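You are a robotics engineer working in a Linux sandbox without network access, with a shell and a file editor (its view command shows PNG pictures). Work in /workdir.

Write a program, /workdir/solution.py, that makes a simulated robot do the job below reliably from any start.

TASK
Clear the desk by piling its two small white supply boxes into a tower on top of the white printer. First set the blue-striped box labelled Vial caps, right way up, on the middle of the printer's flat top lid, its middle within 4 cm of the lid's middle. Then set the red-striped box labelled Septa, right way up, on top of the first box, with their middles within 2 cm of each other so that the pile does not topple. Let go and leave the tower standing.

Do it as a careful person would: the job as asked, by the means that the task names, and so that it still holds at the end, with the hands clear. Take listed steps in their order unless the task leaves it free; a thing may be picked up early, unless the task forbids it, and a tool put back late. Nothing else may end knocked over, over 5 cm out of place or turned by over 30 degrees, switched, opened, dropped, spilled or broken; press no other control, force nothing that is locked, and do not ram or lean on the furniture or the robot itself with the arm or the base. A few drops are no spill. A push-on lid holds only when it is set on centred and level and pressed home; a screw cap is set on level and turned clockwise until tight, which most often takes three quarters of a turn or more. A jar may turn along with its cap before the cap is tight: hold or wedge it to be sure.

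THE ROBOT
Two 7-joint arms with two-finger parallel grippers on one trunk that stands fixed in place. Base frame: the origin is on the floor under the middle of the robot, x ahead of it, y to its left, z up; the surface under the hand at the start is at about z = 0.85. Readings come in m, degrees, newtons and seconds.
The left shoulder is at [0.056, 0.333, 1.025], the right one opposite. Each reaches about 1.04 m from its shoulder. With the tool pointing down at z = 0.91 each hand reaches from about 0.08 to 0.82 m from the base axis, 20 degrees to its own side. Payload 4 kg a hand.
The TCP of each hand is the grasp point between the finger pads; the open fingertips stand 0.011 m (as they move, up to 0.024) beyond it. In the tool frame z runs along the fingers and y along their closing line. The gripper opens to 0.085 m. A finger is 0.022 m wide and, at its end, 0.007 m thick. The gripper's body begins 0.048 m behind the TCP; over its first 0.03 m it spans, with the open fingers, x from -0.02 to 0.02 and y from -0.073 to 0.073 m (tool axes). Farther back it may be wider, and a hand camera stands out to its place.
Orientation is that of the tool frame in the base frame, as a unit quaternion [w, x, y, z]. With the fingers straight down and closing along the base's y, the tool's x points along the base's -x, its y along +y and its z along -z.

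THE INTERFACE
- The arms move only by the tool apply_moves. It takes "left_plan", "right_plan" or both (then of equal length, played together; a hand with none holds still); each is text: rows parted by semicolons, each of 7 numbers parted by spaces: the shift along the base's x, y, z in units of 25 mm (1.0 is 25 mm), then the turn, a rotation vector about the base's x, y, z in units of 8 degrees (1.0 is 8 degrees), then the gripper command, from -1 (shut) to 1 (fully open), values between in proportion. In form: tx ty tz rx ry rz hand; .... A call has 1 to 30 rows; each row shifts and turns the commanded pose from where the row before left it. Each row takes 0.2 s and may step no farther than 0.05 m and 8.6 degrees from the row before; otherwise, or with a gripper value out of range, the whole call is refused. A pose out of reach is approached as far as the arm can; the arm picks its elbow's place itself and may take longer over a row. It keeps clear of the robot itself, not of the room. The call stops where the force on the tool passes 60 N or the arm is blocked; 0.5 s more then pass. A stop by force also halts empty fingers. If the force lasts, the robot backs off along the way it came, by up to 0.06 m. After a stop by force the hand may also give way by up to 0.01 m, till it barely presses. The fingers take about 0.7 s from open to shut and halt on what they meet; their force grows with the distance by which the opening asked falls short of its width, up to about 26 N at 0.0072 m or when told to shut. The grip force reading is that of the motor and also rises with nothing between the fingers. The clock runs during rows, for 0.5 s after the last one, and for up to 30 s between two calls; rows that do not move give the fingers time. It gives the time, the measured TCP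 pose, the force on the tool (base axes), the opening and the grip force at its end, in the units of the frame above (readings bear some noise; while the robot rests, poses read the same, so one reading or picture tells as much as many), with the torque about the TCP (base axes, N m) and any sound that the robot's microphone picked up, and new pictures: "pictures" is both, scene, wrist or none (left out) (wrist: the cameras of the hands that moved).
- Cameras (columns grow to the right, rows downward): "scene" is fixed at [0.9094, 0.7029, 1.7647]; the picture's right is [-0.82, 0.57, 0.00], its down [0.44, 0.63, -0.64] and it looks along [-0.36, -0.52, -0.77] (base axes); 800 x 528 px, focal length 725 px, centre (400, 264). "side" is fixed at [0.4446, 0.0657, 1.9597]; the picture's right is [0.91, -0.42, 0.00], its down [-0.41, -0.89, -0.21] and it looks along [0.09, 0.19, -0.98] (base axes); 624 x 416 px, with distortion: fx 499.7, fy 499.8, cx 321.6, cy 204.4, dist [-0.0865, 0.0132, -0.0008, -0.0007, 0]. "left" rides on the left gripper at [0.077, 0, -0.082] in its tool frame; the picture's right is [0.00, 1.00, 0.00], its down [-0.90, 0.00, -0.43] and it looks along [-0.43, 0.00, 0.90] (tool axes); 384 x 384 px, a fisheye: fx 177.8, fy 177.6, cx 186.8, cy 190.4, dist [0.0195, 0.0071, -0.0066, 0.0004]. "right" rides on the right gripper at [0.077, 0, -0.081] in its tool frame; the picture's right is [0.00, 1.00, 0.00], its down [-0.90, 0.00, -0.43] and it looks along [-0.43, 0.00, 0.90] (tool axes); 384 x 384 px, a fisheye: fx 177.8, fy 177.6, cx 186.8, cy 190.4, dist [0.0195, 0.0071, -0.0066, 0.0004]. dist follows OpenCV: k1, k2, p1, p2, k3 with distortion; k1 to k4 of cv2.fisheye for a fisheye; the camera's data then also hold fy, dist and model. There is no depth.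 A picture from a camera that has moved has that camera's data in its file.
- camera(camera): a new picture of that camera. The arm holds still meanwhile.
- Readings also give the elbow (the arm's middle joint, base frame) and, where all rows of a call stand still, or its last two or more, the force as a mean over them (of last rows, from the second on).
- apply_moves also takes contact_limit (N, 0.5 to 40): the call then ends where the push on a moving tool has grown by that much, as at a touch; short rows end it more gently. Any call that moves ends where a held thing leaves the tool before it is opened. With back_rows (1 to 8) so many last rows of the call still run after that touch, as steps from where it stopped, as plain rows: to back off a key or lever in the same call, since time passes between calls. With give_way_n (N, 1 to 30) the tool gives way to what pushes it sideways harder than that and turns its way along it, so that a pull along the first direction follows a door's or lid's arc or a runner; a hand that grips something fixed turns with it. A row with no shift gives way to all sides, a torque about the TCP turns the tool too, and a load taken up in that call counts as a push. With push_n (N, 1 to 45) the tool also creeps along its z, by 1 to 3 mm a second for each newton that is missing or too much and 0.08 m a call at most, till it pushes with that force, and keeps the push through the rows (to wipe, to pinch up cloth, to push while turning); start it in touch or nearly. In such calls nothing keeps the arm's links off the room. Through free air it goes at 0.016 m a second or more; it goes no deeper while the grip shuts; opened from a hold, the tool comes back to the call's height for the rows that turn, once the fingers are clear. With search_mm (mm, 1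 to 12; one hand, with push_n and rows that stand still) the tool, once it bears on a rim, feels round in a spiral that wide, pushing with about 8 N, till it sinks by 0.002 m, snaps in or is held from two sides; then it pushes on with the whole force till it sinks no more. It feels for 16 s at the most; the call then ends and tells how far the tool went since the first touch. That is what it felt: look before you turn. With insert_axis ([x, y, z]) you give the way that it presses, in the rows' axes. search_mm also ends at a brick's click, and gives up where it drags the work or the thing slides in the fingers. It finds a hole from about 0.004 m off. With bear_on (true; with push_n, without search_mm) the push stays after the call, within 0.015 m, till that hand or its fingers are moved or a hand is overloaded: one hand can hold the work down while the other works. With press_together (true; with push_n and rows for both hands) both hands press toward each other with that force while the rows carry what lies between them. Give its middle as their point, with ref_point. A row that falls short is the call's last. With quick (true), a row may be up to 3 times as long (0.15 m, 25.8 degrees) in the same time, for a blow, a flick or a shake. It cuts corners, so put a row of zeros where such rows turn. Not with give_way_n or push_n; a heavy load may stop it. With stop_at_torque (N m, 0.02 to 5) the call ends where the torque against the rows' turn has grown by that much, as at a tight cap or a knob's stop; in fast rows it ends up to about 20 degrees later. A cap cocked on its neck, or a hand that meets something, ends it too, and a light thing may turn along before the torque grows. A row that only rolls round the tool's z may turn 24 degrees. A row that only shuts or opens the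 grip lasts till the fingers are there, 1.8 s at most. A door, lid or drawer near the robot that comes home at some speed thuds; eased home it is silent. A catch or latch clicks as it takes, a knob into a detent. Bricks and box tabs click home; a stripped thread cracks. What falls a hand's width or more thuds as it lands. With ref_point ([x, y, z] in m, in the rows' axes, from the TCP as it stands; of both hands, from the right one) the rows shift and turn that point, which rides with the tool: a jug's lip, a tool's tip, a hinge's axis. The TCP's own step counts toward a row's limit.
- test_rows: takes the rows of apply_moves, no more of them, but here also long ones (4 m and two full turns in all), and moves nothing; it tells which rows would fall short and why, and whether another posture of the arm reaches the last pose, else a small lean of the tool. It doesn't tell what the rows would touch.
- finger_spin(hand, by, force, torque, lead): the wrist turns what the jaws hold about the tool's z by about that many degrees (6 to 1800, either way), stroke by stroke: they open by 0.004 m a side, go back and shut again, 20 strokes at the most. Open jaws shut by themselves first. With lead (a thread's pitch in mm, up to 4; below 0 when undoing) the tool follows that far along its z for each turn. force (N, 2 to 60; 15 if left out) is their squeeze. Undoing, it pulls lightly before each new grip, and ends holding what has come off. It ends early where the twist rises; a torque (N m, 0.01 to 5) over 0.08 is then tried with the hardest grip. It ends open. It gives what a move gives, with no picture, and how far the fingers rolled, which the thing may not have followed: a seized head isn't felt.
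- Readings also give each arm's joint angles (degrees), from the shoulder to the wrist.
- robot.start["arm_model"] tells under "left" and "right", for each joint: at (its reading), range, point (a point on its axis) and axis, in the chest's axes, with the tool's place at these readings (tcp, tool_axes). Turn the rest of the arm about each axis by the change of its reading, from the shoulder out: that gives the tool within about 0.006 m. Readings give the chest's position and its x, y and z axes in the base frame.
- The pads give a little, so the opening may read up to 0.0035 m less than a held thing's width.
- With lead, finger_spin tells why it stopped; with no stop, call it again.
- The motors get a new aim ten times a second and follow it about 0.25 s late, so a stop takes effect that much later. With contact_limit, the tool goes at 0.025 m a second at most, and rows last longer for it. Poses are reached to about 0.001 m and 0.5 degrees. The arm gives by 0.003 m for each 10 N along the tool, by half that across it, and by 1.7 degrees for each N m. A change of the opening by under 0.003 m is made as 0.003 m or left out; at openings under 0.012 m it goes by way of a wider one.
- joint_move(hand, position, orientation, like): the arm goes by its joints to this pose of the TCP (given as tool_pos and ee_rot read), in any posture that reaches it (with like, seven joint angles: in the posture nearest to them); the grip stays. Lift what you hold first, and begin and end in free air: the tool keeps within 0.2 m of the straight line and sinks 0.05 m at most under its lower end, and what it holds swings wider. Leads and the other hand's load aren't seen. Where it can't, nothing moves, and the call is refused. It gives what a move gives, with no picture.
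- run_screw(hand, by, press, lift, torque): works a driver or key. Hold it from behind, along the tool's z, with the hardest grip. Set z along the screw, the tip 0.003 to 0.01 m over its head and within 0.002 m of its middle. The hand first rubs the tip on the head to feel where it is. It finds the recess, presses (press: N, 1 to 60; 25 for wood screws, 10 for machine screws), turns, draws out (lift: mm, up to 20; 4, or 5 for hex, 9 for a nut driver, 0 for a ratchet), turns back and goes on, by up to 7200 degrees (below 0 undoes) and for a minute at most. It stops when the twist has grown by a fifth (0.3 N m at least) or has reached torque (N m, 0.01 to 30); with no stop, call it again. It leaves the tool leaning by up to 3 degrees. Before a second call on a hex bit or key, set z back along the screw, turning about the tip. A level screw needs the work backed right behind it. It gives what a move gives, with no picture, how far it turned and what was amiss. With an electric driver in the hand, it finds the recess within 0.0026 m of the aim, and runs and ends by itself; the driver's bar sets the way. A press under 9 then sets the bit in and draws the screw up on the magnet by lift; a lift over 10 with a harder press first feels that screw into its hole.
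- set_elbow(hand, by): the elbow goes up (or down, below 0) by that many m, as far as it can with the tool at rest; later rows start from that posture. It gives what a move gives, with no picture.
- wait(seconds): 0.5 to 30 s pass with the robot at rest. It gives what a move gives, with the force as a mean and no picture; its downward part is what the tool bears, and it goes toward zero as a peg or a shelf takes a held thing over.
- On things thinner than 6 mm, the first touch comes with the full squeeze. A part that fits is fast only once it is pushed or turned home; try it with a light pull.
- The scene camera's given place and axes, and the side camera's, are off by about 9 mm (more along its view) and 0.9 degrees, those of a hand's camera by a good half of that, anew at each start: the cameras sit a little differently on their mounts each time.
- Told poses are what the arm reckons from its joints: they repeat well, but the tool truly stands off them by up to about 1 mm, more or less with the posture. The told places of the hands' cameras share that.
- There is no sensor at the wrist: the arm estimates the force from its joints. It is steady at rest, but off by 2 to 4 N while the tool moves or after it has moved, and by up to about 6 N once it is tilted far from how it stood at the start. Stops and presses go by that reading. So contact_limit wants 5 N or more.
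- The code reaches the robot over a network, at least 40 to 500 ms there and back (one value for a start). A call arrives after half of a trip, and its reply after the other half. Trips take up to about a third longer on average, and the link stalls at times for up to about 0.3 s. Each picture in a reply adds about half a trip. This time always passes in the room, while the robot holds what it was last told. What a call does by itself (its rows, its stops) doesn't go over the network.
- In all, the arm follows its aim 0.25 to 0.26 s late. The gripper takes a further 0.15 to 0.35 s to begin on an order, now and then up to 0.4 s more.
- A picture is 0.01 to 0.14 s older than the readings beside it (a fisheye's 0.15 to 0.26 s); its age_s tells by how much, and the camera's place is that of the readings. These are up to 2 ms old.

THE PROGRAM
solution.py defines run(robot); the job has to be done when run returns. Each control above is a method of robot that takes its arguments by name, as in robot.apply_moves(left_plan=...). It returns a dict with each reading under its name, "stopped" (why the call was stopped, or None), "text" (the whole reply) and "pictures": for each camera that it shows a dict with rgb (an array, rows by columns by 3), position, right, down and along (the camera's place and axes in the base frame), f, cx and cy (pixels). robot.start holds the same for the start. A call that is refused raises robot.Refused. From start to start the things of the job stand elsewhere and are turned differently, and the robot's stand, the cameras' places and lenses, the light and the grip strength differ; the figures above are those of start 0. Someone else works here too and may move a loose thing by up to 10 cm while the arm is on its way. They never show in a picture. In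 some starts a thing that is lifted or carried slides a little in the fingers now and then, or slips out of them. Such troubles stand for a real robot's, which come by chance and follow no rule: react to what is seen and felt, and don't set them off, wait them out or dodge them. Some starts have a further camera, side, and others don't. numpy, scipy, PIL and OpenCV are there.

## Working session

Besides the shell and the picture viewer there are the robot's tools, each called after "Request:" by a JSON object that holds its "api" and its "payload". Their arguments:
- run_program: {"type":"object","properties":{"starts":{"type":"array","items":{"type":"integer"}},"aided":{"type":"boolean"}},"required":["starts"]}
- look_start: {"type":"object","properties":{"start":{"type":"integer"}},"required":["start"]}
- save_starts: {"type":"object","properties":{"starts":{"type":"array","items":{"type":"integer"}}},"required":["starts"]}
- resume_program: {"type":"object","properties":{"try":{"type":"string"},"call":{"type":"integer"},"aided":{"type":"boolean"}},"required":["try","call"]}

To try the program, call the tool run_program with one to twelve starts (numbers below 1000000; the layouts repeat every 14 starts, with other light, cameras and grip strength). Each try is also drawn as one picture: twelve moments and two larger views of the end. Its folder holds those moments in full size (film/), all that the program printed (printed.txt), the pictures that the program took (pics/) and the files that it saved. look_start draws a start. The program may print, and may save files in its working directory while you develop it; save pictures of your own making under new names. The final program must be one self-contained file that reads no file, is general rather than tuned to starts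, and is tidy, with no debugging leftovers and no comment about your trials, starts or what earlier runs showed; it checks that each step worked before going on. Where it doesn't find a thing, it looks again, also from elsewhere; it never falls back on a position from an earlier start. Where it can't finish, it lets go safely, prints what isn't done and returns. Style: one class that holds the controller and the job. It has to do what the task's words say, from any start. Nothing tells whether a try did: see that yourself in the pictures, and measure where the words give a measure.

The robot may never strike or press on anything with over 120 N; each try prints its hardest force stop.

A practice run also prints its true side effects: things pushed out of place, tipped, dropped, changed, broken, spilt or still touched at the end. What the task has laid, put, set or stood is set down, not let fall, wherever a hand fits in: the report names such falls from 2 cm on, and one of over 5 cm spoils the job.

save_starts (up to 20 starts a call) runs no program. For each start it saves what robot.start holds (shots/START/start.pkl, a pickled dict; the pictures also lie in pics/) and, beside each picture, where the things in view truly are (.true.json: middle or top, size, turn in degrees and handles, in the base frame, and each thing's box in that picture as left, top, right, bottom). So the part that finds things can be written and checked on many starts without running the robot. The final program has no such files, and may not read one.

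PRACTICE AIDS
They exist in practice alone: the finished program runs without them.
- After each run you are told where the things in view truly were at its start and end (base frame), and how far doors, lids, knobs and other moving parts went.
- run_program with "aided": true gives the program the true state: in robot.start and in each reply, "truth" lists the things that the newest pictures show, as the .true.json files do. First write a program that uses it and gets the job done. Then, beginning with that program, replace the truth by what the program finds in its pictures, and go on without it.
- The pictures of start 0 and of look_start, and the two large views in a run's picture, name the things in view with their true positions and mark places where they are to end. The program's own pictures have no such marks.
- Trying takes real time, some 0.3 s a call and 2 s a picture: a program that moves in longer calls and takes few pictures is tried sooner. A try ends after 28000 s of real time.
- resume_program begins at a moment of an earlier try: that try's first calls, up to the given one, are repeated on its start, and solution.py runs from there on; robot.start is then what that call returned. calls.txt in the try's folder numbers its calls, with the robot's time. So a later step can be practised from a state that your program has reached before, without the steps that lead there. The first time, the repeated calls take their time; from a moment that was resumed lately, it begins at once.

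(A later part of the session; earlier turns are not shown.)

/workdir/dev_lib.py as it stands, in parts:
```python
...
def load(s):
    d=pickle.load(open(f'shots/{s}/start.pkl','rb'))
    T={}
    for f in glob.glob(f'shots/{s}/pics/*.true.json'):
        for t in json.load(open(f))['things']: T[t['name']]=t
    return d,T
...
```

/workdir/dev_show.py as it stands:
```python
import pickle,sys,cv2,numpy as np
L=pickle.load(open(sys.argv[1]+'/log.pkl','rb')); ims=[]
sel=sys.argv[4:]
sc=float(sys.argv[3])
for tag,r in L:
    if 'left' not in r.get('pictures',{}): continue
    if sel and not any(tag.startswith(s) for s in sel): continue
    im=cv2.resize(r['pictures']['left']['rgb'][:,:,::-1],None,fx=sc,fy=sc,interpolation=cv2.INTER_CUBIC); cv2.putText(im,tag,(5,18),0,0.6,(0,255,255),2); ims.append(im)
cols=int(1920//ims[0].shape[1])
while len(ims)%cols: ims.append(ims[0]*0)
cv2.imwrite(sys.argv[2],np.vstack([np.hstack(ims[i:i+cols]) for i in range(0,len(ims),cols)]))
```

```bash
cd /workdir && python dev_show.py runs/006_start2 view/a.png 1.0 && python - <<'E'
import pickle
L=pickle.load(open('runs/006_start2/log.pkl','rb'))
print([t for t,_ in L])
r=L[3][1]
print({k:v for k,v in r.items() if k not in('pictures','text','truth')})
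print({k:v for k,v in r['pictures']['left'].items() if k!='rgb'})
for t in r['truth']: print(t)
print(L[0][1].keys())
E
```

```text
['start', 'high gate', 'survey', 'above vial', 'near vial', 'gripped vial', 'lost', 'lost2', 'above vial', 'near vial', 'gripped vial', 'carried vial', 'over vial', 'down vial', 'off vial', 'back vial', 'above septa', 'near septa', 'gripped septa', 'carried septa', 'over septa', 'down septa', 'off septa', 'back septa']
{'stopped': None, 'clock': 20.8, 'left_tool_pos': [0.3075, 0.6016, 0.963], 'left_ee_rot': [-0.264, -0.464, 0.832, -0.15], 'left_force': [-0.9, -2.3, 0.9], 'left_ft_torque': [0.4, -0.24, 0.18], 'left_width': 0.0853, 'left_grasp_force': 0.0, 'left_joint angles': [-76.9, 48.6, -51.2, 76.4, 18.3, 101.9, 146.9], 'left_elbow': [0.123, 0.6359, 1.3069], 'right_tool_pos': [0.3997, -0.2497, 1.2], 'right_ee_rot': [0.0, -0.001, 1.0, 0.0], 'right_force': [-0.4, -0.7, 0.8], 'right_ft_torque': [-0.07, -0.06, -0.19], 'right_width': 0.0853, 'right_grasp_force': 0.0, 'right_joint angles': [22.9, 5.5, 11.4, 72.5, -1.1, 102.1, 168.3], 'right_elbow': [0.1, -0.319, 1.4441], "left joints allow a turn about the tool's z of": [50.0, -360.0], 'chest position': [0.0, -0.0001, 1.0247], 'chest axes': [[1.0, 0.0, 0.0], [0.0, 1.0, 0.0001], [0.0, -0.0001, 1.0]], 'taken': ''}
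{'position': array([0.2992, 0.588 , 1.0736]), 'right': array([-0.8511,  0.5249, -0.0044]), 'down': array([ 0.518 ,  0.8387, -0.1684]), 'along': array([-0.0847, -0.1456, -0.9857]), 'f': 177.8, 'cx': 186.8, 'cy': 190.4, 'fy': 177.6, 'dist': array([ 0.0195,  0.0071, -0.0066,  0.0004]), 'model': 'fisheye', 'age_s': 0.234}
{'name': 'vial cap box', 'centre': [0.299, 0.588, 0.875], 'size': [0.09, 0.07, 0.05], 'yaw': 58.0, 'tilt': 0, 'foot_top_z': [0.85, 0.9]}
{'name': 'printer top', 'top': [0.805, 0.362, 1.028], 'size': [0.3, 0.22], 'yaw': -90.0}
{'name': 'septa box', 'centre': [0.326, 0.283, 0.872], 'size': [0.07, 0.07, 0.045], 'yaw': 158.0, 'tilt': 0, 'foot_top_z': [0.85, 0.895]}
{'name': 'computer mouse', 'centre': [0.525, 0.637, 0.872], 'size': [0.062, 0.112, 0.038], 'yaw': -85.0, 'tilt': 0, 'foot_top_z': [0.853, 0.891]}
{'name': 'mouse mat', 'centre': [0.545, 0.62, 0.851], 'size': [0.13, 0.29, 0.003], 'yaw': -92.0, 'tilt': 0, 'foot_top_z': [0.85, 0.853]}
{'name': 'crimp vial cap', 'centre': [0.57, -0.334, 0.926], 'size': [0.023, 0.023, 0.008], 'yaw': -90.0, 'tilt': 0, 'foot_top_z': [0.922, 0.93]}
{'name': 'headspace vial', 'centre': [0.57, -0.238, 0.892], 'size': [0.023, 0.023, 0.076], 'yaw': -90.0, 'tilt': 0, 'foot_top_z': [0.854, 0.93]}
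{'name': 'keyboard print key', 'centre': [0.542, 0.847, 0.866], 'handles': [[0.542, 0.847, 0.869]], 'moves': 'slides', 'axis': [0.0, 0.0, -1.0], 'now': -0.0, 'shut_open': [0.0, 0.002]}
{'name': 'headspace vial', 'centre': [0.57, -0.286, 0.892], 'size': [0.023, 0.023, 0.076], 'yaw': -90.0, 'tilt': 0, 'foot_top_z': [0.854, 0.93]}
{'name': 'crimp vial', 'centre': [0.57, -0.334, 0.89], 'size': [0.023, 0.023, 0.073], 'yaw': -90.0, 'tilt': 0, 'foot_top_z': [0.854, 0.927]}
{'name': 'headspace rack', 'centre': [0.57, -0.31, 0.867], 'size': [0.213, 0.069, 0.035], 'yaw': -90.0, 'tilt': 0, 'foot_top_z': [0.85, 0.885]}
{'name': 'keyboard stop key', 'centre': [0.542, 0.897, 0.866], 'handles': [[0.542, 0.897, 0.869]], 'moves': 'slides', 'axis': [0.0, 0.0, -1.0], 'now': -0.0, 'shut_open': [0.0, 0.002]}
{'name': 'counting dish', 'centre': [0.555, -0.15, 0.859], 'size': [0.1, 0.095, 0.018], 'yaw': -90.0, 'tilt': 0, 'foot_top_z': [0.85, 0.868]}
{'name': 'bottle-top dispenser piston', 'centre': [0.77, -0.09, 1.143], 'handles': [[0.77, -0.09, 1.165]], 'moves': 'slides', 'axis': [0.0, 0.0, -1.0], 'now': -0.0, 'shut_open': [0.0, 0.02]}
{'name': 'centrifuge tube', 'centre': [0.57, -0.506, 0.911], 'size': [0.033, 0.033, 0.114], 'yaw': -90.0, 'tilt': 0, 'foot_top_z': [0.854, 0.968]}
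{'name': 'keyboard run key', 'centre': [0.542, 0.947, 0.866], 'handles': [[0.542, 0.947, 0.869]], 'moves': 'slides', 'axis': [0.0, 0.0, -1.0], 'now': -0.0, 'shut_open': [0.0, 0.002]}
dict_keys(['stopped', 'text', 'clock', 'left_tool_pos', 'left_ee_rot', 'left_force', 'left_ft_torque', 'left_width', 'left_grasp_force', 'left_joint angles', 'left_elbow', 'right_tool_pos', 'right_ee_rot', 'right_force', 'right_ft_torque', 'right_width', 'right_grasp_force', 'right_joint angles', 'right_elbow', 'chest position', 'chest axes', 'truth', 'pictures', 'arm_model'])
```

View /workdir/view/a.png

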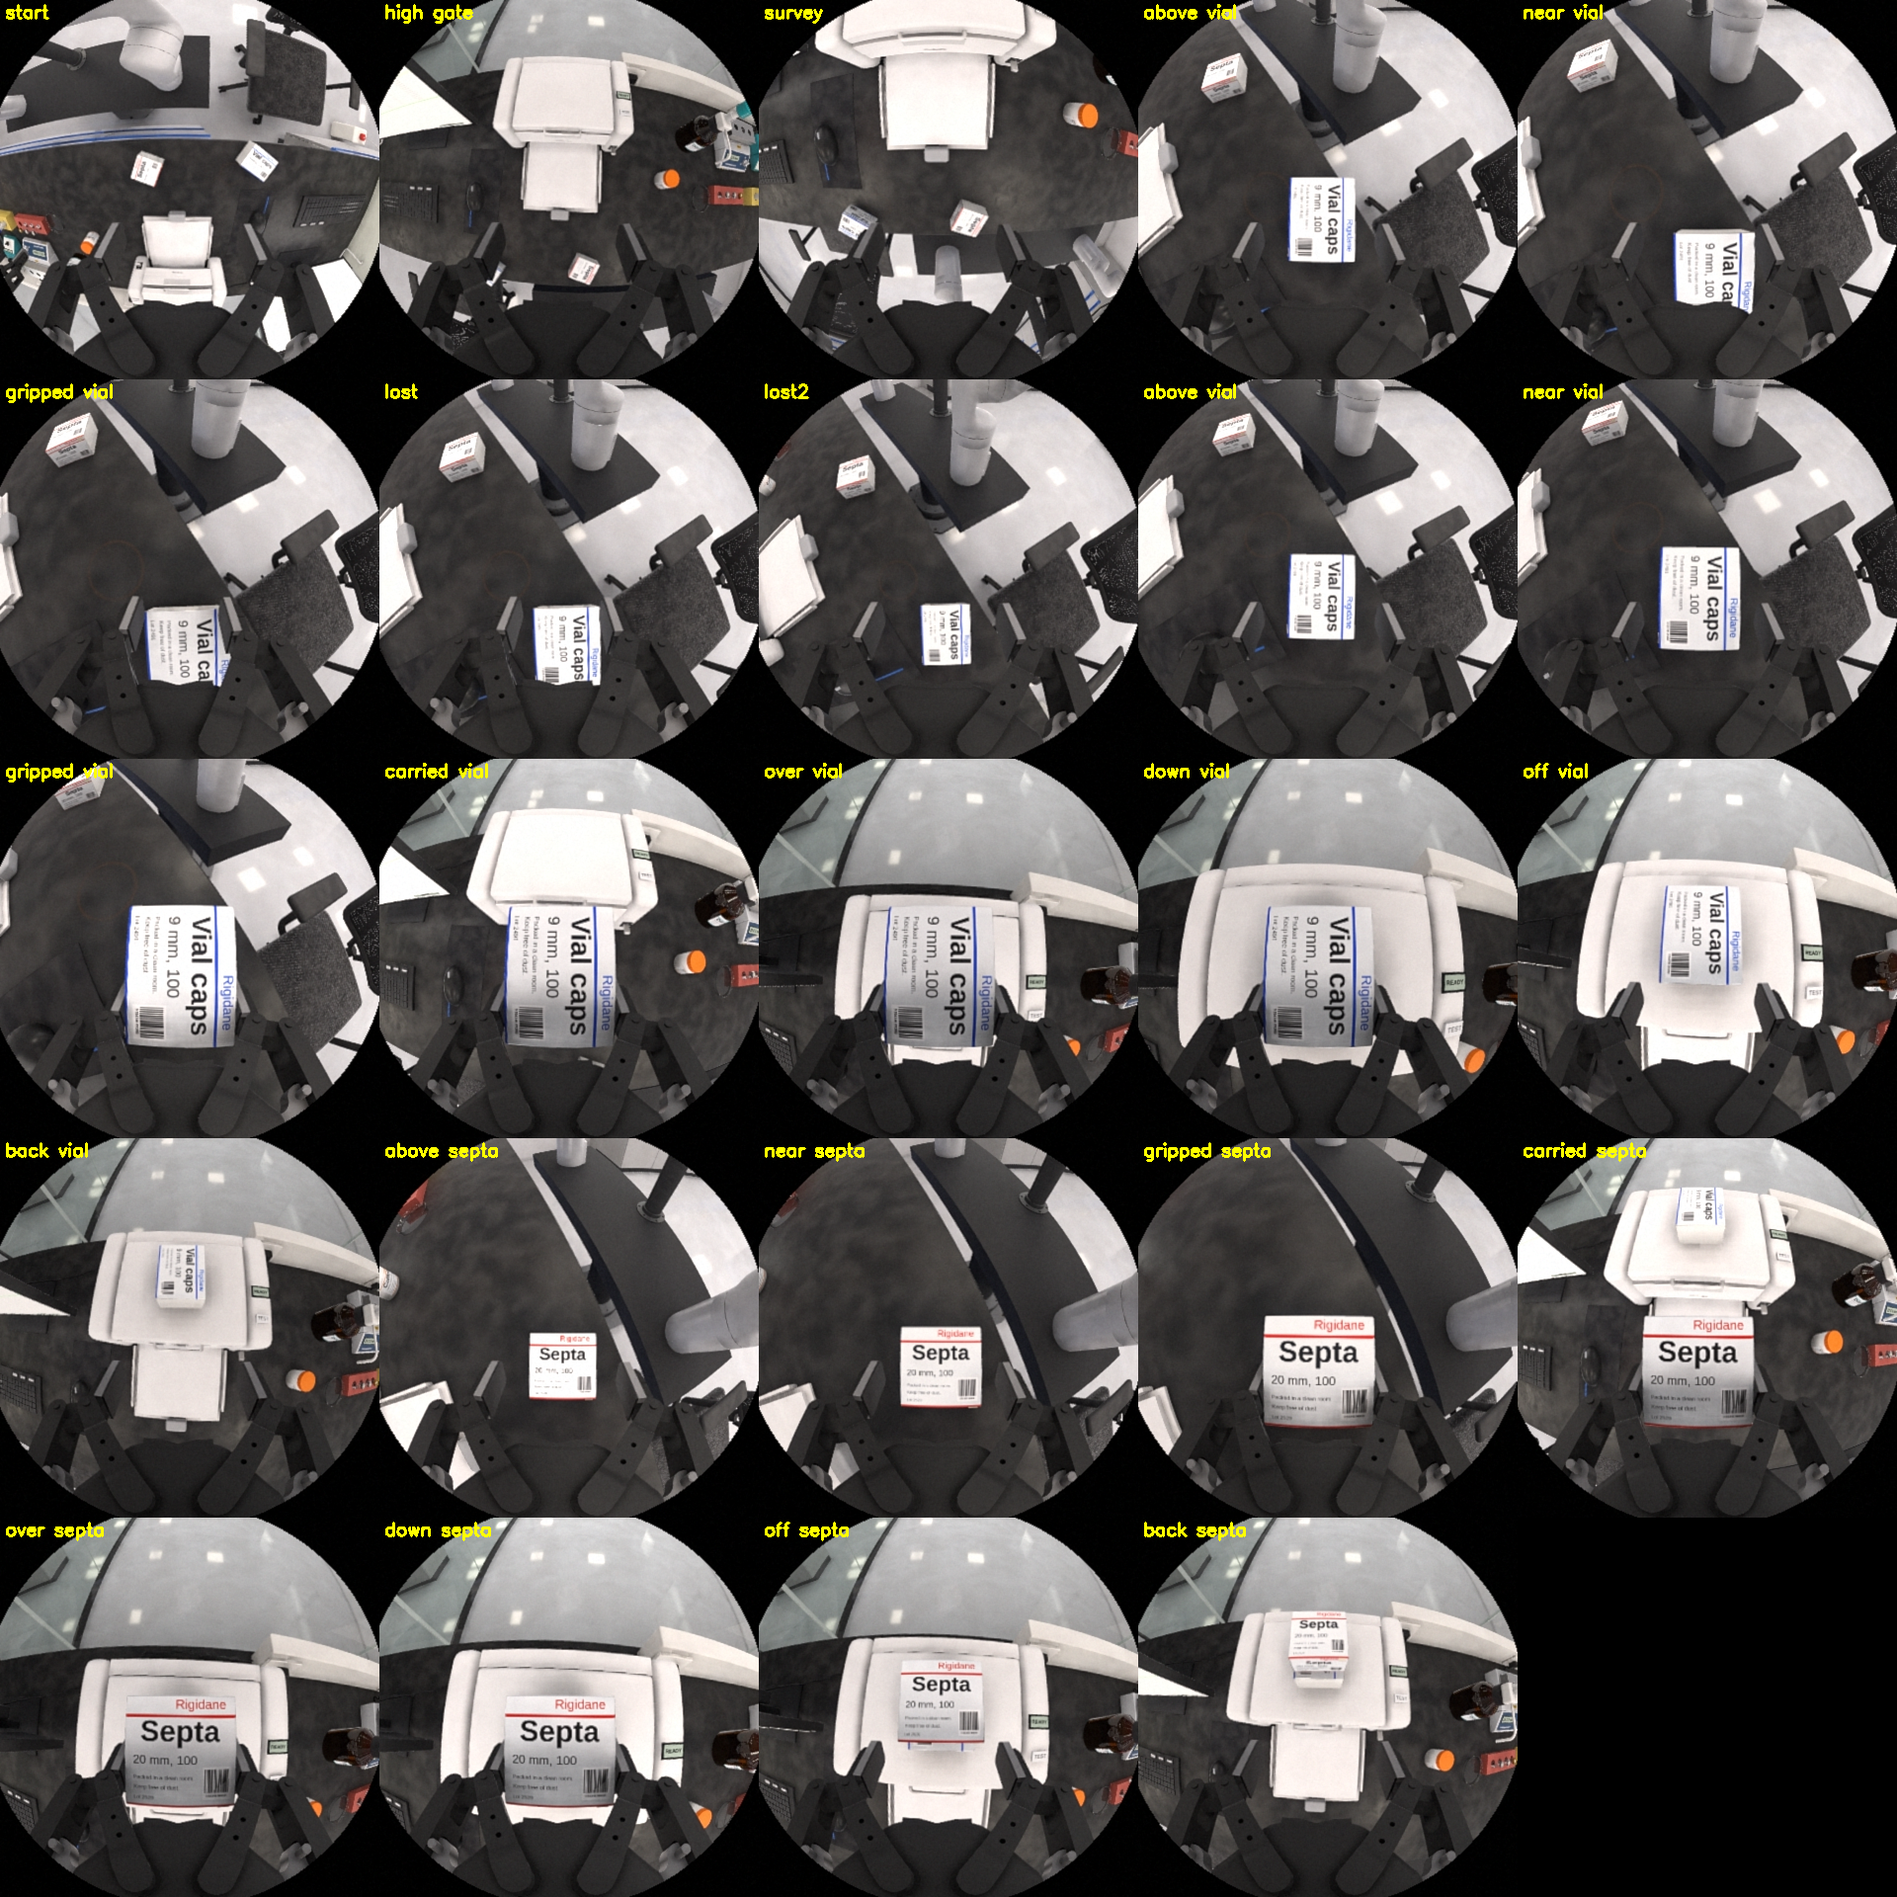

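```bash
cd /workdir && cat > vis.py <<'E'
import cv2
import numpy as np
from scipy.ndimage import map_coordinates
from scipy.optimize import least_squares
from scipy.spatial.transform import Rotation

UP = np.array([0.0, 0.0, 1.0])
SIZE = {"vial": np.array([0.09, 0.07, 0.05]), "septa": np.array([0.07, 0.07, 0.045])}
PRINT = {
 "vial": [('Rigidane',44.75,2,78.75,10.5,.5),('',0,12,90,14,.65),('Vial',7.5,15.5,37,28.5,.7),('caps',42.75,18.75,81,32.25,.65),('9 mm, 100',7.75,35.25,57.5,44.5,.5),('',7.5,49.75,55.75,51.75,.25),('',7,55.75,43.75,57.75,.25),('',7.5,63,23.5,65,.22),('',64.75,45.25,84.25,60,.45),('',66.25,61.25,82.5,62.5,.4),('',0,68.5,90,70,.8)],
 "septa": [('Rigidane',32.5,2.3,63.25,10.2,.5),('',0,12,70,13.75,.7),('Septa',11.5,15.5,59.25,32,.7),('20 mm, 100',6,36.5,45,43.25,.45),('',5.75,50,43.25,51.5,.25),('',5.25,56.25,34.25,57.75,.25),('',5.75,62.75,19.25,65,.2),('',50.25,45.5,65.25,59.75,.4),('',52.25,61.5,64.25,62.75,.3),('',0,68.3,70,70,.65)],
}


def draw_label(name, k=4):
    length, width = np.round(SIZE[name][:2] * 1000).astype(int)
    sheet = np.ones((width * k, length * k))
    for text, *corners, ink in PRINT[name]:
        mark = np.zeros((120, 700), np.uint8)
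        cv2.putText(mark, text, (20, 80), cv2.FONT_HERSHEY_SIMPLEX, 2.5, 255, 9, cv2.LINE_AA)
        x, y, w, h = cv2.boundingRect(mark)
        mark = mark[y:y + h, x:x + w] / 255 if text else np.ones((1, 1))
        x0, y0, x1, y1 = (round(v * k) for v in corners)
        sheet[y0:y1, x0:x1] *= 1 - ink * cv2.resize(mark, (x1 - x0, y1 - y0), interpolation=cv2.INTER_AREA)
    return cv2.resize(sheet, (length, width), interpolation=cv2.INTER_AREA)


def turn(vector):
    return Rotation.from_rotvec(vector).as_matrix()


def blur(image, sigma):
    return cv2.GaussianBlur(image, (0, 0), sigma)


def grid(columns, rows, pitch):
    x, y = np.meshgrid(np.arange(columns) - (columns - 1) / 2, (rows - 1) / 2 - np.arange(rows))
    return np.stack([x, y, 0 * x], -1) * pitch


def mounted(picture, mount):
    axes = np.array([picture["right"], picture["down"], picture["along"]]).T
    return axes @ turn(mount[3:]), picture["position"] + axes @ mount[:3]


def pixels(picture, mount, points):
    axes, place = mounted(picture, mount)
    x, y, z = np.moveaxis((points - place) @ axes, -1, 0)
    r = np.hypot(x, y) + 1e-12
    angle = np.arctan2(r, z)
    scale = angle * np.polyval([*picture["dist"][::-1], 1], np.minimum(angle, 1.4) ** 2) / r
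    return np.stack([picture["cx"] + picture["f"] * x * scale, picture["cy"] + picture["fy"] * y * scale], -1)


def sample(image, at):
    return map_coordinates(image, [at[..., 1], at[..., 0]], order=1)


def ink(image):
    paper = cv2.morphologyEx(image, cv2.MORPH_CLOSE, cv2.getStructuringElement(cv2.MORPH_ELLIPSE, (9, 9)))
    return ((paper - image) / (paper + 60)).astype(np.float32)


LABELS = {n: draw_label(n) for n in SIZE}


def candidates(picture, mount, name, middle, reach, count=3):
    """Places and turns on the level plane through middle where the print resembles the label."""
    n = int(reach / 0.001)
    points = middle + grid(n, n, 0.002)
    flat = blur(ink(sample(picture["rgb"][..., 1].astype(float), pixels(picture, mount, points))), 0.8)
    want = blur(ink(cv2.resize(LABELS[name] * 200, None, fx=0.5, fy=0.5, interpolation=cv2.INTER_AREA)), 1.0)[2:-2, 2:-2]
    best, yaws = np.zeros((n, n), np.float32), np.zeros((n, n))
    for angle in range(0, 90, 10):
        M = cv2.getRotationMatrix2D(((n - 1) / 2,) * 2, -angle, 1)
        turned = cv2.warpAffine(flat, M, (n, n))
        for quarter in range(4):
            t = np.ascontiguousarray(np.rot90(want, quarter))
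            h, w = t.shape
            padded = cv2.copyMakeBorder(turned, h // 2, h // 2, w // 2, w // 2, cv2.BORDER_CONSTANT)
            t = (t - t.mean()) / np.linalg.norm(t - t.mean())
            spread = cv2.blur(turned ** 2, (w, h)) - cv2.blur(turned, (w, h)) ** 2
            score = cv2.matchTemplate(padded, t, cv2.TM_CCORR)[:n, :n] / np.sqrt((np.abs(spread) + 0.02 ** 2) * h * w)
            score = cv2.warpAffine(score, M, (n, n), flags=cv2.INTER_LINEAR | cv2.WARP_INVERSE_MAP)
            yaws[score > best] = np.radians(angle + 90 * quarter)
            best = np.maximum(best, score)
    out = []
    for _ in range(count):
        i = np.unravel_index(best.argmax(), best.shape)
        out.append((points[i], turn(yaws[i] * UP), float(best[i])))
        best[np.linalg.norm(points - points[i], axis=2) < 0.02] = 0
    return out


def fit_label(picture, mount, name, top, axes):
    label = LABELS[name]
    points = grid(*label.shape[::-1], 0.001)
    green = picture["rgb"][..., 1] + 10.0
    grain = np.linalg.norm(top - picture["position"]) / picture["f"] * 1000
    inside = ((SIZE[name][:2] / 2 - np.abs(points[..., :2])).min(2) * 1000)

    def seen(x):
        return pixels(picture, mount, top + x[:3] / 1000 + points @ (turn(x[3:] / 50) @ axes).T)

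    x = np.zeros(6)
    for soft, stiff in ((3.0, 0.03), (1.5, 0.01), (0.7, 0.003)):
        at = seen(x)
        shown = (at[..., 1] < picture["cy"] + 0.6 * picture["f"]) & (np.hypot(at[..., 0] - picture["cx"], at[..., 1] - picture["cy"]) < 1.1 * picture["f"]) & (at.min(2) > 0) & (at.max(2) < len(green) - 1)
        if shown.mean() < 0.55:
            return 0.0, top, axes, None
        weight = np.clip((inside - grain) / (1 + soft), 0, 1) * shown + 1e-6

        def pattern(image):
            image = image * weight
            detail = (blur(image, soft) / blur(weight, soft)) / (blur(image, 6) / blur(weight, 6) + 1e-6) - 1
            detail = (detail * weight).ravel()
            return detail / (np.linalg.norm(detail) + 1e-9)

        want = pattern(blur(label, 0.7 * grain))
        fit = least_squares(lambda x: np.r_[pattern(sample(green, seen(x))) - want, stiff * x[3:5]], x, method="lm", max_nfev=100, xtol=1e-3, ftol=1e-3)
        x = fit.x
    return 1 - (fit.fun[:-2] ** 2).sum() / 2, top + x[:3] / 1000, turn(x[3:] / 50) @ axes, seen(x)
E
cat > dev_v1.py <<'E'
import pickle,glob,time,sys
from vis import *
np.set_printoptions(suppress=True,linewidth=200)
def truth(r,name):
    t=[t for t in r.get('truth',[]) if t['name'].startswith(name+' ') and 'box' in t['name']]
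    return t[0] if t else None
if __name__=='__main__':
  m=np.zeros(6)
  for run in sys.argv[1:]:
    for tag,r in pickle.load(open(run+'/log.pkl','rb')):
        p=r['pictures']['left']
        for name in SIZE:
            t=truth(r,name)
            if not t: continue
            c=np.array(t['centre'])+SIZE[name][2]/2*UP
            t0=time.time()
            cs=candidates(p,m,name,np.r_[c[:2]+[0.05,0.03],c[2]],0.3); t1=time.time()
            s=''
            for top,ax,sc in cs:
                f,top2,ax2,at=fit_label(p,m,name,top,ax)
                s+=' | %.2f %.2f %s %4.0f %3.0f'%(sc,f,np.round((top2-c)*1000).astype(int),(np.degrees(np.arctan2(ax2[1,0],ax2[0,0]))-t['yaw']+180)%360-180,np.degrees(np.arccos(ax2[2,2])))
            print('%-14s %-5s %.2f'%(tag,name,np.linalg.norm(c-p['position'])),s,'%.2f %.2f'%(t1-t0,time.time()-t1))
E
python dev_v1.py runs/006_start2
```

```text
start          vial  0.48  | 0.78 0.85 [  7   0 -10]   -0   2 | 0.61 0.51 [-164 -108   87]   52  31 | 0.60 0.49 [-79 272  -9]   34  15 0.08 0.33
start          septa 0.46  | 0.84 0.91 [  6  -3 -11]   -0   3 | 0.64 0.68 [-45 266  73] -101  45 | 0.59 0.49 [-215  199   75]  132  42 0.09 0.57
high gate      vial  0.58  | 0.54 0.44 [127 -36 133]   86  33 | 0.53 0.44 [ 356  -46 -276]  128  23 | 0.52 0.51 [ 227  277 -100]  124   3 0.08 0.50
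high gate      septa 0.53  | 0.81 0.95 [-1  6 -5]    0   1 | 0.62 0.57 [ 184   85 -140]  -67  19 | 0.59 0.52 [-87 224 -10]  -72  24 0.08 0.31
survey         vial  0.49  | 0.60 0.53 [ -1 153  44]   73  10 | 0.59 0.37 [ 311 -151   36]  -58   5 | 0.58 0.37 [ 254 -146   24]  -62   9 0.08 0.44
survey         septa 0.43  | 0.81 0.90 [-7  5 -6]    0   1 | 0.63 0.46 [194  79  17]  -66  36 | 0.60 0.53 [ 276 -318  -99]   14  37 0.07 0.28
above vial     vial  0.17  | 0.84 0.90 [  3   0 -11]   -0   0 | 0.57 0.00 [-111  215    0]   62   0 | 0.56 0.58 [-154  243  -46] -113   6 0.08 0.34
above vial     septa 0.35  | 0.80 0.85 [  0  -5 -14]    0   0 | 0.65 0.55 [-23 307  -3] -100   6 | 0.64 0.40 [ 380 -248 -191]   54  21 0.08 0.36
near vial      vial  0.15  | 0.60 0.93 [  3   0 -10]   -0   1 | 0.57 0.25 [-257   64   -8] -150   7 | 0.56 0.00 [-109  123    0]   62   0 0.08 0.45
near vial      septa 0.34  | 0.76 0.79 [  1  -6 -14]    1   1 | 0.61 0.33 [20 83  4]  -29   8 | 0.56 0.35 [-55 208  22]  -86   9 0.07 0.31
gripped vial   vial  0.14  | 0.57 0.00 [-131  113    0] -120   0 | 0.57 0.00 [-111  123    0]   60   0 | 0.57 0.26 [-173   56    5]   77   6 0.07 0.09
gripped vial   septa 0.34  | 0.80 0.81 [  1  -5 -12]    1   0 | 0.60 0.30 [ 11 318  -8]   91  16 | 0.59 0.32 [21 76 -1]  -27   8 0.07 0.30
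lost           vial  0.18  | 0.86 0.92 [  3   0 -10]   -1   1 | 0.58 0.00 [-133  161    0]   60   0 | 0.56 0.49 [-159  158  -15] -116   5 0.08 0.24
lost           septa 0.36  | 0.82 0.84 [  1  -3 -11]    0   0 | 0.64 0.34 [20 79  8]  -27  10 | 0.61 0.34 [  6 315   7]   82   6 0.07 0.28
lost2          vial  0.25  | 0.86 0.92 [  3   0 -11]   -1   1 | 0.58 0.56 [-137  161   48]   62  13 | 0.54 0.52 [-152  145   51] -117  19 0.08 0.40
lost2          septa 0.39  | 0.82 0.88 [  0  -2 -11]    0   1 | 0.60 0.58 [444 159 -78] -165   6 | 0.60 0.41 [-88 209  -4]    9   2 0.08 0.23
above vial     vial  0.17  | 0.87 0.92 [  2   0 -10]   -1   1 | 0.60 0.00 [-115  197    0]   70   0 | 0.60 0.47 [-132  179    5] -114   4 0.08 0.22
above vial     septa 0.40  | 0.80 0.81 [ -2  -4 -10]    0   0 | 0.63 0.36 [-29  93  41]  -69  11 | 0.60 0.41 [-45 131  64]  121   4 0.08 0.47
near vial      vial  0.14  | 0.84 0.93 [  3   1 -10]   -1   0 | 0.61 0.00 [-101  171    0]   70   0 | 0.59 0.47 [-135  180  -25] -114   6 0.09 0.27
near vial      septa 0.38  | 0.79 0.79 [  1  -4 -12]    1   0 | 0.65 0.32 [-26  90  25]  -63  12 | 0.62 0.40 [-49  73  27]  121   6 0.08 0.49
gripped vial   vial  0.10  | 0.73 0.90 [  3   1 -11]   -1   2 | 0.55 0.30 [-37 -86   0]   31  15 | 0.53 0.39 [ -56 -119   16] -153   6 0.09 0.78
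gripped vial   septa 0.37  | 0.62 0.00 [-225  147    0] -148   0 | 0.60 0.00 [-29  65   0]  -68   0 | 0.58 0.00 [-57  63   0]  112   0 0.08 0.00
carried vial   vial  0.09  | 0.66 0.90 [ -4   3 -12]   -0   1 | 0.61 0.30 [  45 -144  -12]  106   4 | 0.60 0.00 [125 173   0] -122   0 0.08 0.38
carried vial   septa 0.44  | 0.60 0.45 [171 -66 -29] -141   4 | 0.59 0.51 [ 97 -20 -63] -158  10 | 0.57 0.47 [104 134  13]  115  11 0.08 0.37
over vial      vial  0.09  | 0.63 0.90 [ -3   3 -12]   -0   2 | 0.57 0.41 [195  58  12] -178   2 | 0.57 0.37 [ 72  32 -24]  -95   9 0.08 0.41
over vial      septa 0.60  | 0.57 0.00 [293 171   0] -158   0 | 0.56 0.00 [293  -3   0]   22   0 | 0.55 0.00 [293 -27   0] -158   0 0.08 0.00
down vial      vial  0.09  | 0.63 0.90 [ -3   3 -11]   -1   2 | 0.58 0.41 [117 101  -7]  -11  11 | 0.57 0.44 [185  55  19] -174   8 0.09 0.32
down vial      septa 0.55  | 0.51 0.00 [293 -23   0] -128   0 | 0.50 0.00 [273  11   0]  172   0 | 0.48 0.00 [ 201 -189    0]  -48   0 0.08 0.00
off vial       vial  0.14  | 0.81 0.93 [ -3   3 -10]   -1   0 | 0.57 0.39 [53 93 38]   15  19 | 0.57 0.40 [143  93  11] -177   9 0.08 0.48
off vial       septa 0.54  | 0.58 0.37 [317 153  56] -156  17 | 0.58 0.39 [ 188 -114 -391]   38  43 | 0.57 0.51 [309 -76 -70]   -6  12 0.08 0.48
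back vial      vial  0.25  | 0.87 0.91 [ -3   3 -10]   -1   1 | 0.60 0.40 [212 154  33]    6   4 | 0.58 0.52 [ 63  87 116]   10  14 0.08 0.46
back vial      septa 0.54  | 0.62 0.45 [195  80 -22]  -64  13 | 0.61 0.54 [ 225 -380 -211]   67  54 | 0.57 0.45 [208 -13 -10]   37  41 0.08 0.38
above septa    vial  0.48  | 0.00 0.00 [-249  329    0]  178   0 | 0.00 0.00 [-249  329    0]  178   0 | 0.00 0.00 [-249  329    0]  178   0 0.08 0.00
above septa    septa 0.17  | 0.88 0.90 [  2   1 -10]   -0   2 | 0.61 0.00 [197 103   0]   82   0 | 0.59 0.36 [218 -20 -18]   22  19 0.08 0.23
near septa     vial  0.48  | 0.00 0.00 [-249  329    0]  178   0 | 0.00 0.00 [-249  329    0]  178   0 | 0.00 0.00 [-249  329    0]  178   0 0.08 0.00
near septa     septa 0.14  | 0.89 0.93 [ 3  1 -9]   -0   3 | 0.59 0.47 [-169 -191   28] -136  14 | 0.59 0.39 [-323 -294  -58]   21  21 0.08 0.42
gripped septa  vial  0.49  | 0.00 0.00 [-249  329    0]  178   0 | 0.00 0.00 [-249  329    0]  178   0 | 0.00 0.00 [-249  329    0]  178   0 0.08 0.00
gripped septa  septa 0.10  | 0.82 0.89 [  2   1 -10]   -0   1 | 0.57 0.39 [-166 -166    4] -143   9 | 0.56 0.32 [-85  55   9] -169   5 0.08 0.40
carried septa  vial  0.29  | 0.85 0.89 [  0   1 -11]   -1   0 | 0.58 0.43 [-42 113  49]    6  14 | 0.57 0.48 [ -5 116  45]    7  15 0.09 0.38
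carried septa  septa 0.09  | 0.81 0.90 [ -3   4 -11]   -0   1 | 0.61 0.31 [  56 -148  -13]   15   5 | 0.60 0.00 [141 181   0]  148   0 0.08 0.21
over septa     vial  0.18  | 0.60 0.41 [ 94 -47 -21]   89   4 | 0.60 0.40 [104 -11 -43]   99  35 | 0.60 0.39 [105  27 -45]   99  34 0.07 0.43
over septa     septa 0.09  | 0.76 0.90 [ -3   3 -11]   -0   1 | 0.59 0.50 [180 144 -12]   87  21 | 0.58 0.48 [255  91  -1]  -89   2 0.06 0.32
down septa     vial  0.14  | 0.58 0.00 [237 279   0]  -92   0 | 0.57 0.39 [100 -31  -4]  -97   9 | 0.56 0.43 [248  79  31] -175  12 0.06 0.27
down septa     septa 0.10  | 0.76 0.90 [ -3   4 -11]   -0   1 | 0.59 0.48 [302 104 -15]  -81  12 | 0.58 0.51 [176 142  -9]   86  24 0.06 0.39
off septa      vial  0.18  | 0.56 0.44 [ 84 114  50]    9  19 | 0.56 0.42 [110 111  51]    3   5 | 0.56 0.48 [ 1  5 19]   81  27 0.07 0.43
off septa      septa 0.13  | 0.84 0.92 [ -3   4 -11]    1   3 | 0.64 0.39 [ -50 -148   10]  -19  23 | 0.58 0.49 [189 159  17]  124  14 0.06 0.42
back septa     vial  0.25  | 0.60 0.61 [25  4 -6]   82  30 | 0.59 0.44 [318 210 -33]    2   5 | 0.57 0.44 [83 89 82] -173  21 0.06 0.35
back septa     septa 0.22  | 0.87 0.91 [-2  2 -9]    0   1 | 0.59 0.32 [-108   84  -73] -179  24 | 0.58 0.27 [-108 -232   -1]   -7   9 0.06 0.43
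```

```bash
cd /workdir && cat > dev_v2.py <<'E'
import pickle,glob,time,sys
from vis import *
from dev_v1 import truth
m=np.zeros(6)
runs=sorted(glob.glob('runs/00[36]_start*'))
S=[]
for ri,run in enumerate(runs):
    for tag,r in pickle.load(open(run+'/log.pkl','rb')):
        p=r['pictures']['left']
        for name in SIZE:
            t=truth(r,name)
            if not t: continue
            c=np.array(t['centre'])+SIZE[name][2]/2*UP
            cs=candidates(p,m,name,c,0.08,1)
            top,ax,sc=cs[0]
            if np.linalg.norm(top-c)>0.03: continue
            f,top2,ax2,at=fit_label(p,m,name,top,ax)
            if f>0.6: S.append(dict(run=ri,tag=tag,name=name,f=f,sc=sc,top=top2,ax=ax2,t=t,c=c,p={k:v for k,v in p.items() if k!='rgb'},tool=(r['left_tool_pos'],r['left_ee_rot'])))
pickle.dump((runs,S),open('sight.pkl','wb'))
E
time python dev_v2.py
cat > dev_v3.py <<'E'
import pickle
from vis import *
np.set_printoptions(suppress=True,linewidth=200,precision=2)
runs,S=pickle.load(open('sight.pkl','rb'))
print(len(S), np.percentile([s['f'] for s in S],[0,1,5,25,50]))
S=[s for s in S if s['f']>0.78 and s['t']['tilt']==0 and s['tag'].split()[0] not in('carried','over','down','gripped')]
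C=np.array([[1,1,0],[1,-1,0],[-1,-1,0],[-1,1,0]])*0.4
for s in S: s['px']=pixels(s['p'],np.zeros(6),s['top']+(C*SIZE[s['name']])@s['ax'].T)
def res(x):
    out=[]
    for s in S:
        g=x[:4] if s['name']=='vial' else x[4:8]
        m=x[8+6*s['run']:14+6*s['run']]/1000
        P=C*SIZE[s['name']]*np.r_[1+g[:2]/100,1]+np.r_[g[2:]/1000,0]
        d=np.linalg.norm(s['c']-s['p']['position'])
        e=pixels(s['p'],m,s['c']+P@turn(np.radians(s['t']['yaw'])*UP).T)-s['px']
        out.append(e.ravel()/np.hypot(0.3,0.0006/d*178))
    return np.concatenate(out)
o=least_squares(res,np.zeros(8+6*len(runs)),loss='soft_l1',max_nfev=12)
print(o.x[:8]); 
for r,m in zip(runs,o.x[8:].reshape(-1,6)): print(r,m[:3],np.degrees(m[3:]/1000))
e=o.fun.reshape(-1,8); print(np.percentile(np.sqrt((e**2).mean(1)),[50,90,99,100]))
for s,v in zip(S,e):
    if np.sqrt((v**2).mean())>2: print(runs[s['run']],s['tag'],s['name'],round(s['f'],2),v)
pickle.dump(dict(zip(runs,o.x[8:].reshape(-1,6)/1000)),open('mounts.pkl','wb'))
E
time python dev_v3.py
```

```text
354 [0.61 0.76 0.79 0.89 0.91]
[-0.45 -0.56  0.28  0.16 -0.27 -0.33 -0.03 -0.04]
runs/003_start0 [-0.02  4.69  0.64] [0.14 0.39 0.01]
runs/003_start1 [ 4.78 -6.15  0.52] [ 0.09 -0.11  0.04]
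runs/003_start4 [-0.23 -1.42 -2.72] [-0.06  0.23 -0.18]
runs/006_start0 [-0.2   4.65  1.11] [0.11 0.4  0.03]
runs/006_start2 [  2.2   -3.79 -10.13] [-0.13  0.04 -0.5 ]
runs/006_start3 [ 0.44 -2.31  5.42] [ 0.05  0.23 -0.28]
runs/006_start5 [-2.59  4.71 -3.86] [-0.39  0.26  0.63]
runs/006_start6 [ 3.19 -4.94  1.48] [-0.38  0.38 -0.21]
runs/006_start7 [ 0.56  2.4  -7.87] [-0.63  0.12 -0.5 ]
runs/006_start8 [ 1.64  2.38 -6.44] [-0.64  0.08 -0.39]
runs/006_start9 [ 0.84 -6.6  -3.64] [-0.5   0.57 -0.48]
[ 0.64  1.39  2.53 23.48]
runs/003_start1 gate vial vial 0.92 [ 0.37 -2.81  2.78 -2.7   2.96 -2.07 -0.64 -2.23]
runs/003_start1 lifted septa septa 0.78 [ 1.32  0.8  -4.24  1.8  -2.17 -3.97  1.59 -0.63]
runs/003_start1 low septa septa 0.78 [ 3.36  0.63 -2.89  3.13 -1.55 -3.39  2.67 -0.42]
runs/003_start1 off septa septa 0.9 [ 2.53  0.32 -3.92  0.24 -1.78 -2.64  0.97  0.87]
runs/003_start1 back septa septa 0.92 [ 2.02  3.01 -3.92  2.29 -2.44  1.77  1.11  2.59]
runs/003_start1 gate septa septa 0.92 [ 2.15  2.51 -4.46  2.38 -3.27  0.98  1.47  1.11]
runs/006_start2 above vial septa 0.81 [-1.62  2.09 -2.43  2.86 -2.42  2.71 -1.71  1.99]
runs/006_start7 near vial vial 0.93 [ 34.65 -17.45  30.42 -13.5   26.75 -12.37  27.76 -12.58]
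runs/006_start8 high gate septa 0.95 [3.4  1.6  3.75 1.21 3.61 1.61 3.1  1.85]
runs/006_start8 above vial septa 0.93 [-2.86 -1.01 -2.36 -0.84 -2.65 -0.26 -3.1  -0.56]
real	0m43.775s
user	0m43.782s
sys	0m0.164s

real	0m11.135s
user	0m12.318s
sys	0m0.072s
```

```bash
cd /workdir && grep -h -A1 "touch at" runs/006_start*/printed.txt | grep -v "^--" | paste - - | cut -c1-200; grep -h "STOPPED" runs/006_start*/printed.txt | cut -c1-220
cat > dev_p1.py <<'E'
import pickle,glob
from vis import *
M=pickle.load(open('mounts.pkl','rb'))
def view(run,tag,z,half=0.25,res=0.001,off=(-0.1,0)):
    L=pickle.load(open(run+'/log.pkl','rb'))
    P=[t for t in L[0][1]['truth'] if t['name']=='printer top'][0]['top']
    r=[r for t,r in L if t==tag][-1]; p=r['pictures']['left']
    n=int(2*half/res); pts=grid(n,n,res)+[P[0]+off[0],P[1]+off[1],z]
    uv=pixels(p,M[run],pts).astype(np.float32)
    im=cv2.remap(p['rgb'],uv[...,0],uv[...,1],cv2.INTER_CUBIC)[:,:,::-1].copy()
    for k in np.arange(-0.35,0.2,0.05):
        x=int(round((k-off[0]+half)/res)); cv2.line(im,(x,0),(x,12),(0,255,0)); cv2.putText(im,'%d'%round(k*100),(x-8,24),0,0.35,(0,255,255))
    for k in np.arange(-0.2,0.25,0.05):
        y=int(round((half-k+off[1])/res)); cv2.line(im,(0,y),(12,y),(0,255,0)); cv2.putText(im,'%d'%round(k*100),(14,y+4),0,0.35,(0,255,255))
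    cv2.putText(im,f'{tag} z={z}',(150,n-8),0,0.5,(0,255,255))
    return im
r='runs/006_start2'
cv2.imwrite('view/a.png',np.vstack([np.hstack([view(r,t,z) for t in('high gate','survey','back vial')]) for z in(1.028,0.875)]))
E
python dev_p1.py
```

```text
touch at 0.000500000000000167	down vial [0.8272, 0.2629, 1.0625] 0.0683 24.4 [1.0, -0.3, 2.9]
touch at 0.006500000000000172	down septa [0.8386, 0.2621, 1.1135] 0.0683 25.1 [0.1, -0.7, 3.4]
touch at 0.000300000000000189	down vial [0.7769, 0.361, 1.0623] 0.0689 21.0 [1.1, -1.0, 0.5]
touch at -0.0003999999999997339	down septa [0.7884, 0.3614, 1.1066] 0.0689 20.5 [1.7, 1.0, 6.4]
touch at 0.0052000000000000934	down vial [0.8276, 0.264, 1.0672] 0.0684 21.1 [-1.4, 0.0, 0.3]
touch at -0.0007999999999996898	down septa [0.8375, 0.2627, 1.1062] 0.0688 21.8 [0.2, -0.7, 0.2]
touch at 0.011500000000000066	down vial [0.8755, 0.2647, 1.0735] 0.0684 23.2 [-0.8, 1.2, 4.2]
touch at 0.013100000000000334	down septa [0.885, 0.2618, 1.1201] 0.0684 23.3 [-2.9, 2.2, 1.2]
touch at 0.007300000000000084	down vial [0.9248, 0.3118, 1.0693] 0.0684 21.6 [-1.2, -0.2, -3.0]
touch at 0.0025000000000001688	down septa [0.9325, 0.3127, 1.1095] 0.0684 22.5 [1.3, 0.4, -3.2]
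touch at 0.0047000000000000375	down vial [0.4132, 0.5396, 0.8887] 0.0685 22.0 [-1.2, 0.4, 0.3]
touch at 0.000400000000000178	down vial [0.8749, 0.2641, 1.0624] 0.0685 22.5 [1.6, 0.1, 1.5]
touch at 0.0044000000000001815	down septa [0.886, 0.2627, 1.1114] 0.0685 22.8 [1.2, -0.3, 2.2]
touch at 0.0008000000000000229	down vial [0.4284, 0.2853, 0.8848] 0.0688 19.1 [0.5, -0.3, 0.9]
touch at 2.220446049250313e-16	down vial [0.8751, 0.2639, 1.062] 0.0688 19.6 [0.3, -2.4, -0.3]
touch at -9.999999999976694e-05	down septa [0.8849, 0.263, 1.1069] 0.0688 19.5 [1.2, -2.6, 1.3]
touch at 0.01450000000000018	down vial [0.8756, 0.2635, 1.0765] 0.0685 24.1 [-0.8, -0.8, 1.1]
touch at -9.999999999976694e-05	down septa [0.8823, 0.2625, 1.1069] 0.0688 23.9 [-0.2, -0.4, 6.2]
STOPPED stopped in row 16 (left hand): the force on the tool changed by as much as was asked; the commanded pose now lies on the row's line, as far along as the tool got [0.8272, 0.2629, 1.0625] [1.0, -0.3, 2.9]
STOPPED stopped in row 11 (left hand): the force on the tool changed by as much as was asked; the commanded pose now lies on the row's line, as far along as the tool got [0.8386, 0.2621, 1.1135] [0.1, -0.7, 3.4]
STOPPED stopped in row 6 (left hand): the force on the tool changed by as much as was asked; the commanded pose now lies on the row's line, as far along as the tool got [0.3079, 0.603, 0.9142] [0.1, -0.3, 1.4]
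STOPPED stopped in row 15 (left hand): the force on the tool changed by as much as was asked; the commanded pose now lies on the row's line, as far along as the tool got [0.7769, 0.361, 1.0623] [1.1, -1.0, 0.5]
STOPPED stopped in row 6 (left hand): the force on the tool changed by as much as was asked; the commanded pose now lies on the row's line, as far along as the tool got [0.3775, 0.4319, 0.9142] [0.4, -0.4, 0.7]
STOPPED stopped in row 14 (left hand): the force on the tool changed by as much as was asked; the commanded pose now lies on the row's line, as far along as the tool got [0.8276, 0.264, 1.0672] [-1.4, 0.0, 0.3]
STOPPED stopped in row 16 (left hand): the force on the tool changed by as much as was asked; the commanded pose now lies on the row's line, as far along as the tool got [0.8375, 0.2627, 1.1062] [0.2, -0.7, 0.2]
STOPPED stopped in row 14 (left hand): the held thing left the tool; the commanded pose is now the measured one [0.4819, 0.3441, 0.9434] [-0.1, -0.2, -1.1]
STOPPED stopped in row 9 (left hand): the force on the tool changed by as much as was asked; the commanded pose now lies on the row's line, as far along as the tool got [0.8755, 0.2647, 1.0735] [-0.8, 1.2, 4.2]
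STOPPED stopped in row 6 (left hand): the force on the tool changed by as much as was asked; the commanded pose now lies on the row's line, as far along as the tool got [0.885, 0.2618, 1.1201] [-2.9, 2.2, 1.2]
STOPPED stopped in row 10 (left hand): the force on the tool changed by as much as was asked; the commanded pose now lies on the row's line, as far along as the tool got [0.9248, 0.3118, 1.0693] [-1.2, -0.2, -3.0]
STOPPED stopped in row 14 (left hand): the force on the tool changed by as much as was asked; the commanded pose now lies on the row's line, as far along as the tool got [0.9325, 0.3127, 1.1095] [1.3, 0.4, -3.2]
STOPPED stopped in row 7 (left hand): the force on the tool changed by as much as was asked; the commanded pose now lies on the row's line, as far along as the tool got [0.4436, 0.463, 0.909] [-2.6, -1.2, 1.1]
STOPPED stopped in row 10 (left hand): the force on the tool changed by as much as was asked; the commanded pose now lies on the row's line, as far along as the tool got [0.4132, 0.5396, 0.8887] [-1.2, 0.4, 0.3]
STOPPED stopped in row 16 (left hand): the force on the tool changed by as much as was asked; the commanded pose now lies on the row's line, as far along as the tool got [0.8749, 0.2641, 1.0624] [1.6, 0.1, 1.5]
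STOPPED stopped in row 11 (left hand): the force on the tool changed by as much as was asked; the commanded pose now lies on the row's line, as far along as the tool got [0.886, 0.2627, 1.1114] [1.2, -0.3, 2.2]
STOPPED stopped in row 8 (left hand): the force on the tool changed by as much as was asked; the commanded pose now lies on the row's line, as far along as the tool got [0.4189, 0.3966, 0.9042] [0.8, 0.0, 2.8]
STOPPED stopped in row 14 (left hand): the force on the tool changed by as much as was asked; the commanded pose now lies on the row's line, as far along as the tool got [0.4284, 0.2853, 0.8848] [0.5, -0.3, 0.9]
STOPPED stopped in row 16 (left hand): the force on the tool changed by as much as was asked; the commanded pose now lies on the row's line, as far along as the tool got [0.8751, 0.2639, 1.062] [0.3, -2.4, -0.3]
STOPPED stopped in row 15 (left hand): the force on the tool changed by as much as was asked; the commanded pose now lies on the row's line, as far along as the tool got [0.8849, 0.263, 1.1069] [1.2, -2.6, 1.3]
STOPPED stopped in row 7 (left hand): the force on the tool changed by as much as was asked; the commanded pose now lies on the row's line, as far along as the tool got [0.8756, 0.2635, 1.0765] [-0.8, -0.8, 1.1]
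STOPPED stopped in row 6 (left hand): the held thing left the tool; the commanded pose is now the measured one [0.4431, 0.2542, 0.959] [0.7, -2.8, -2.3]
STOPPED stopped in row 4 (left hand): the held thing left the tool; the commanded pose is now the measured one [0.4932, 0.2625, 1.0033] [0.0, -1.5, -1.3]
```

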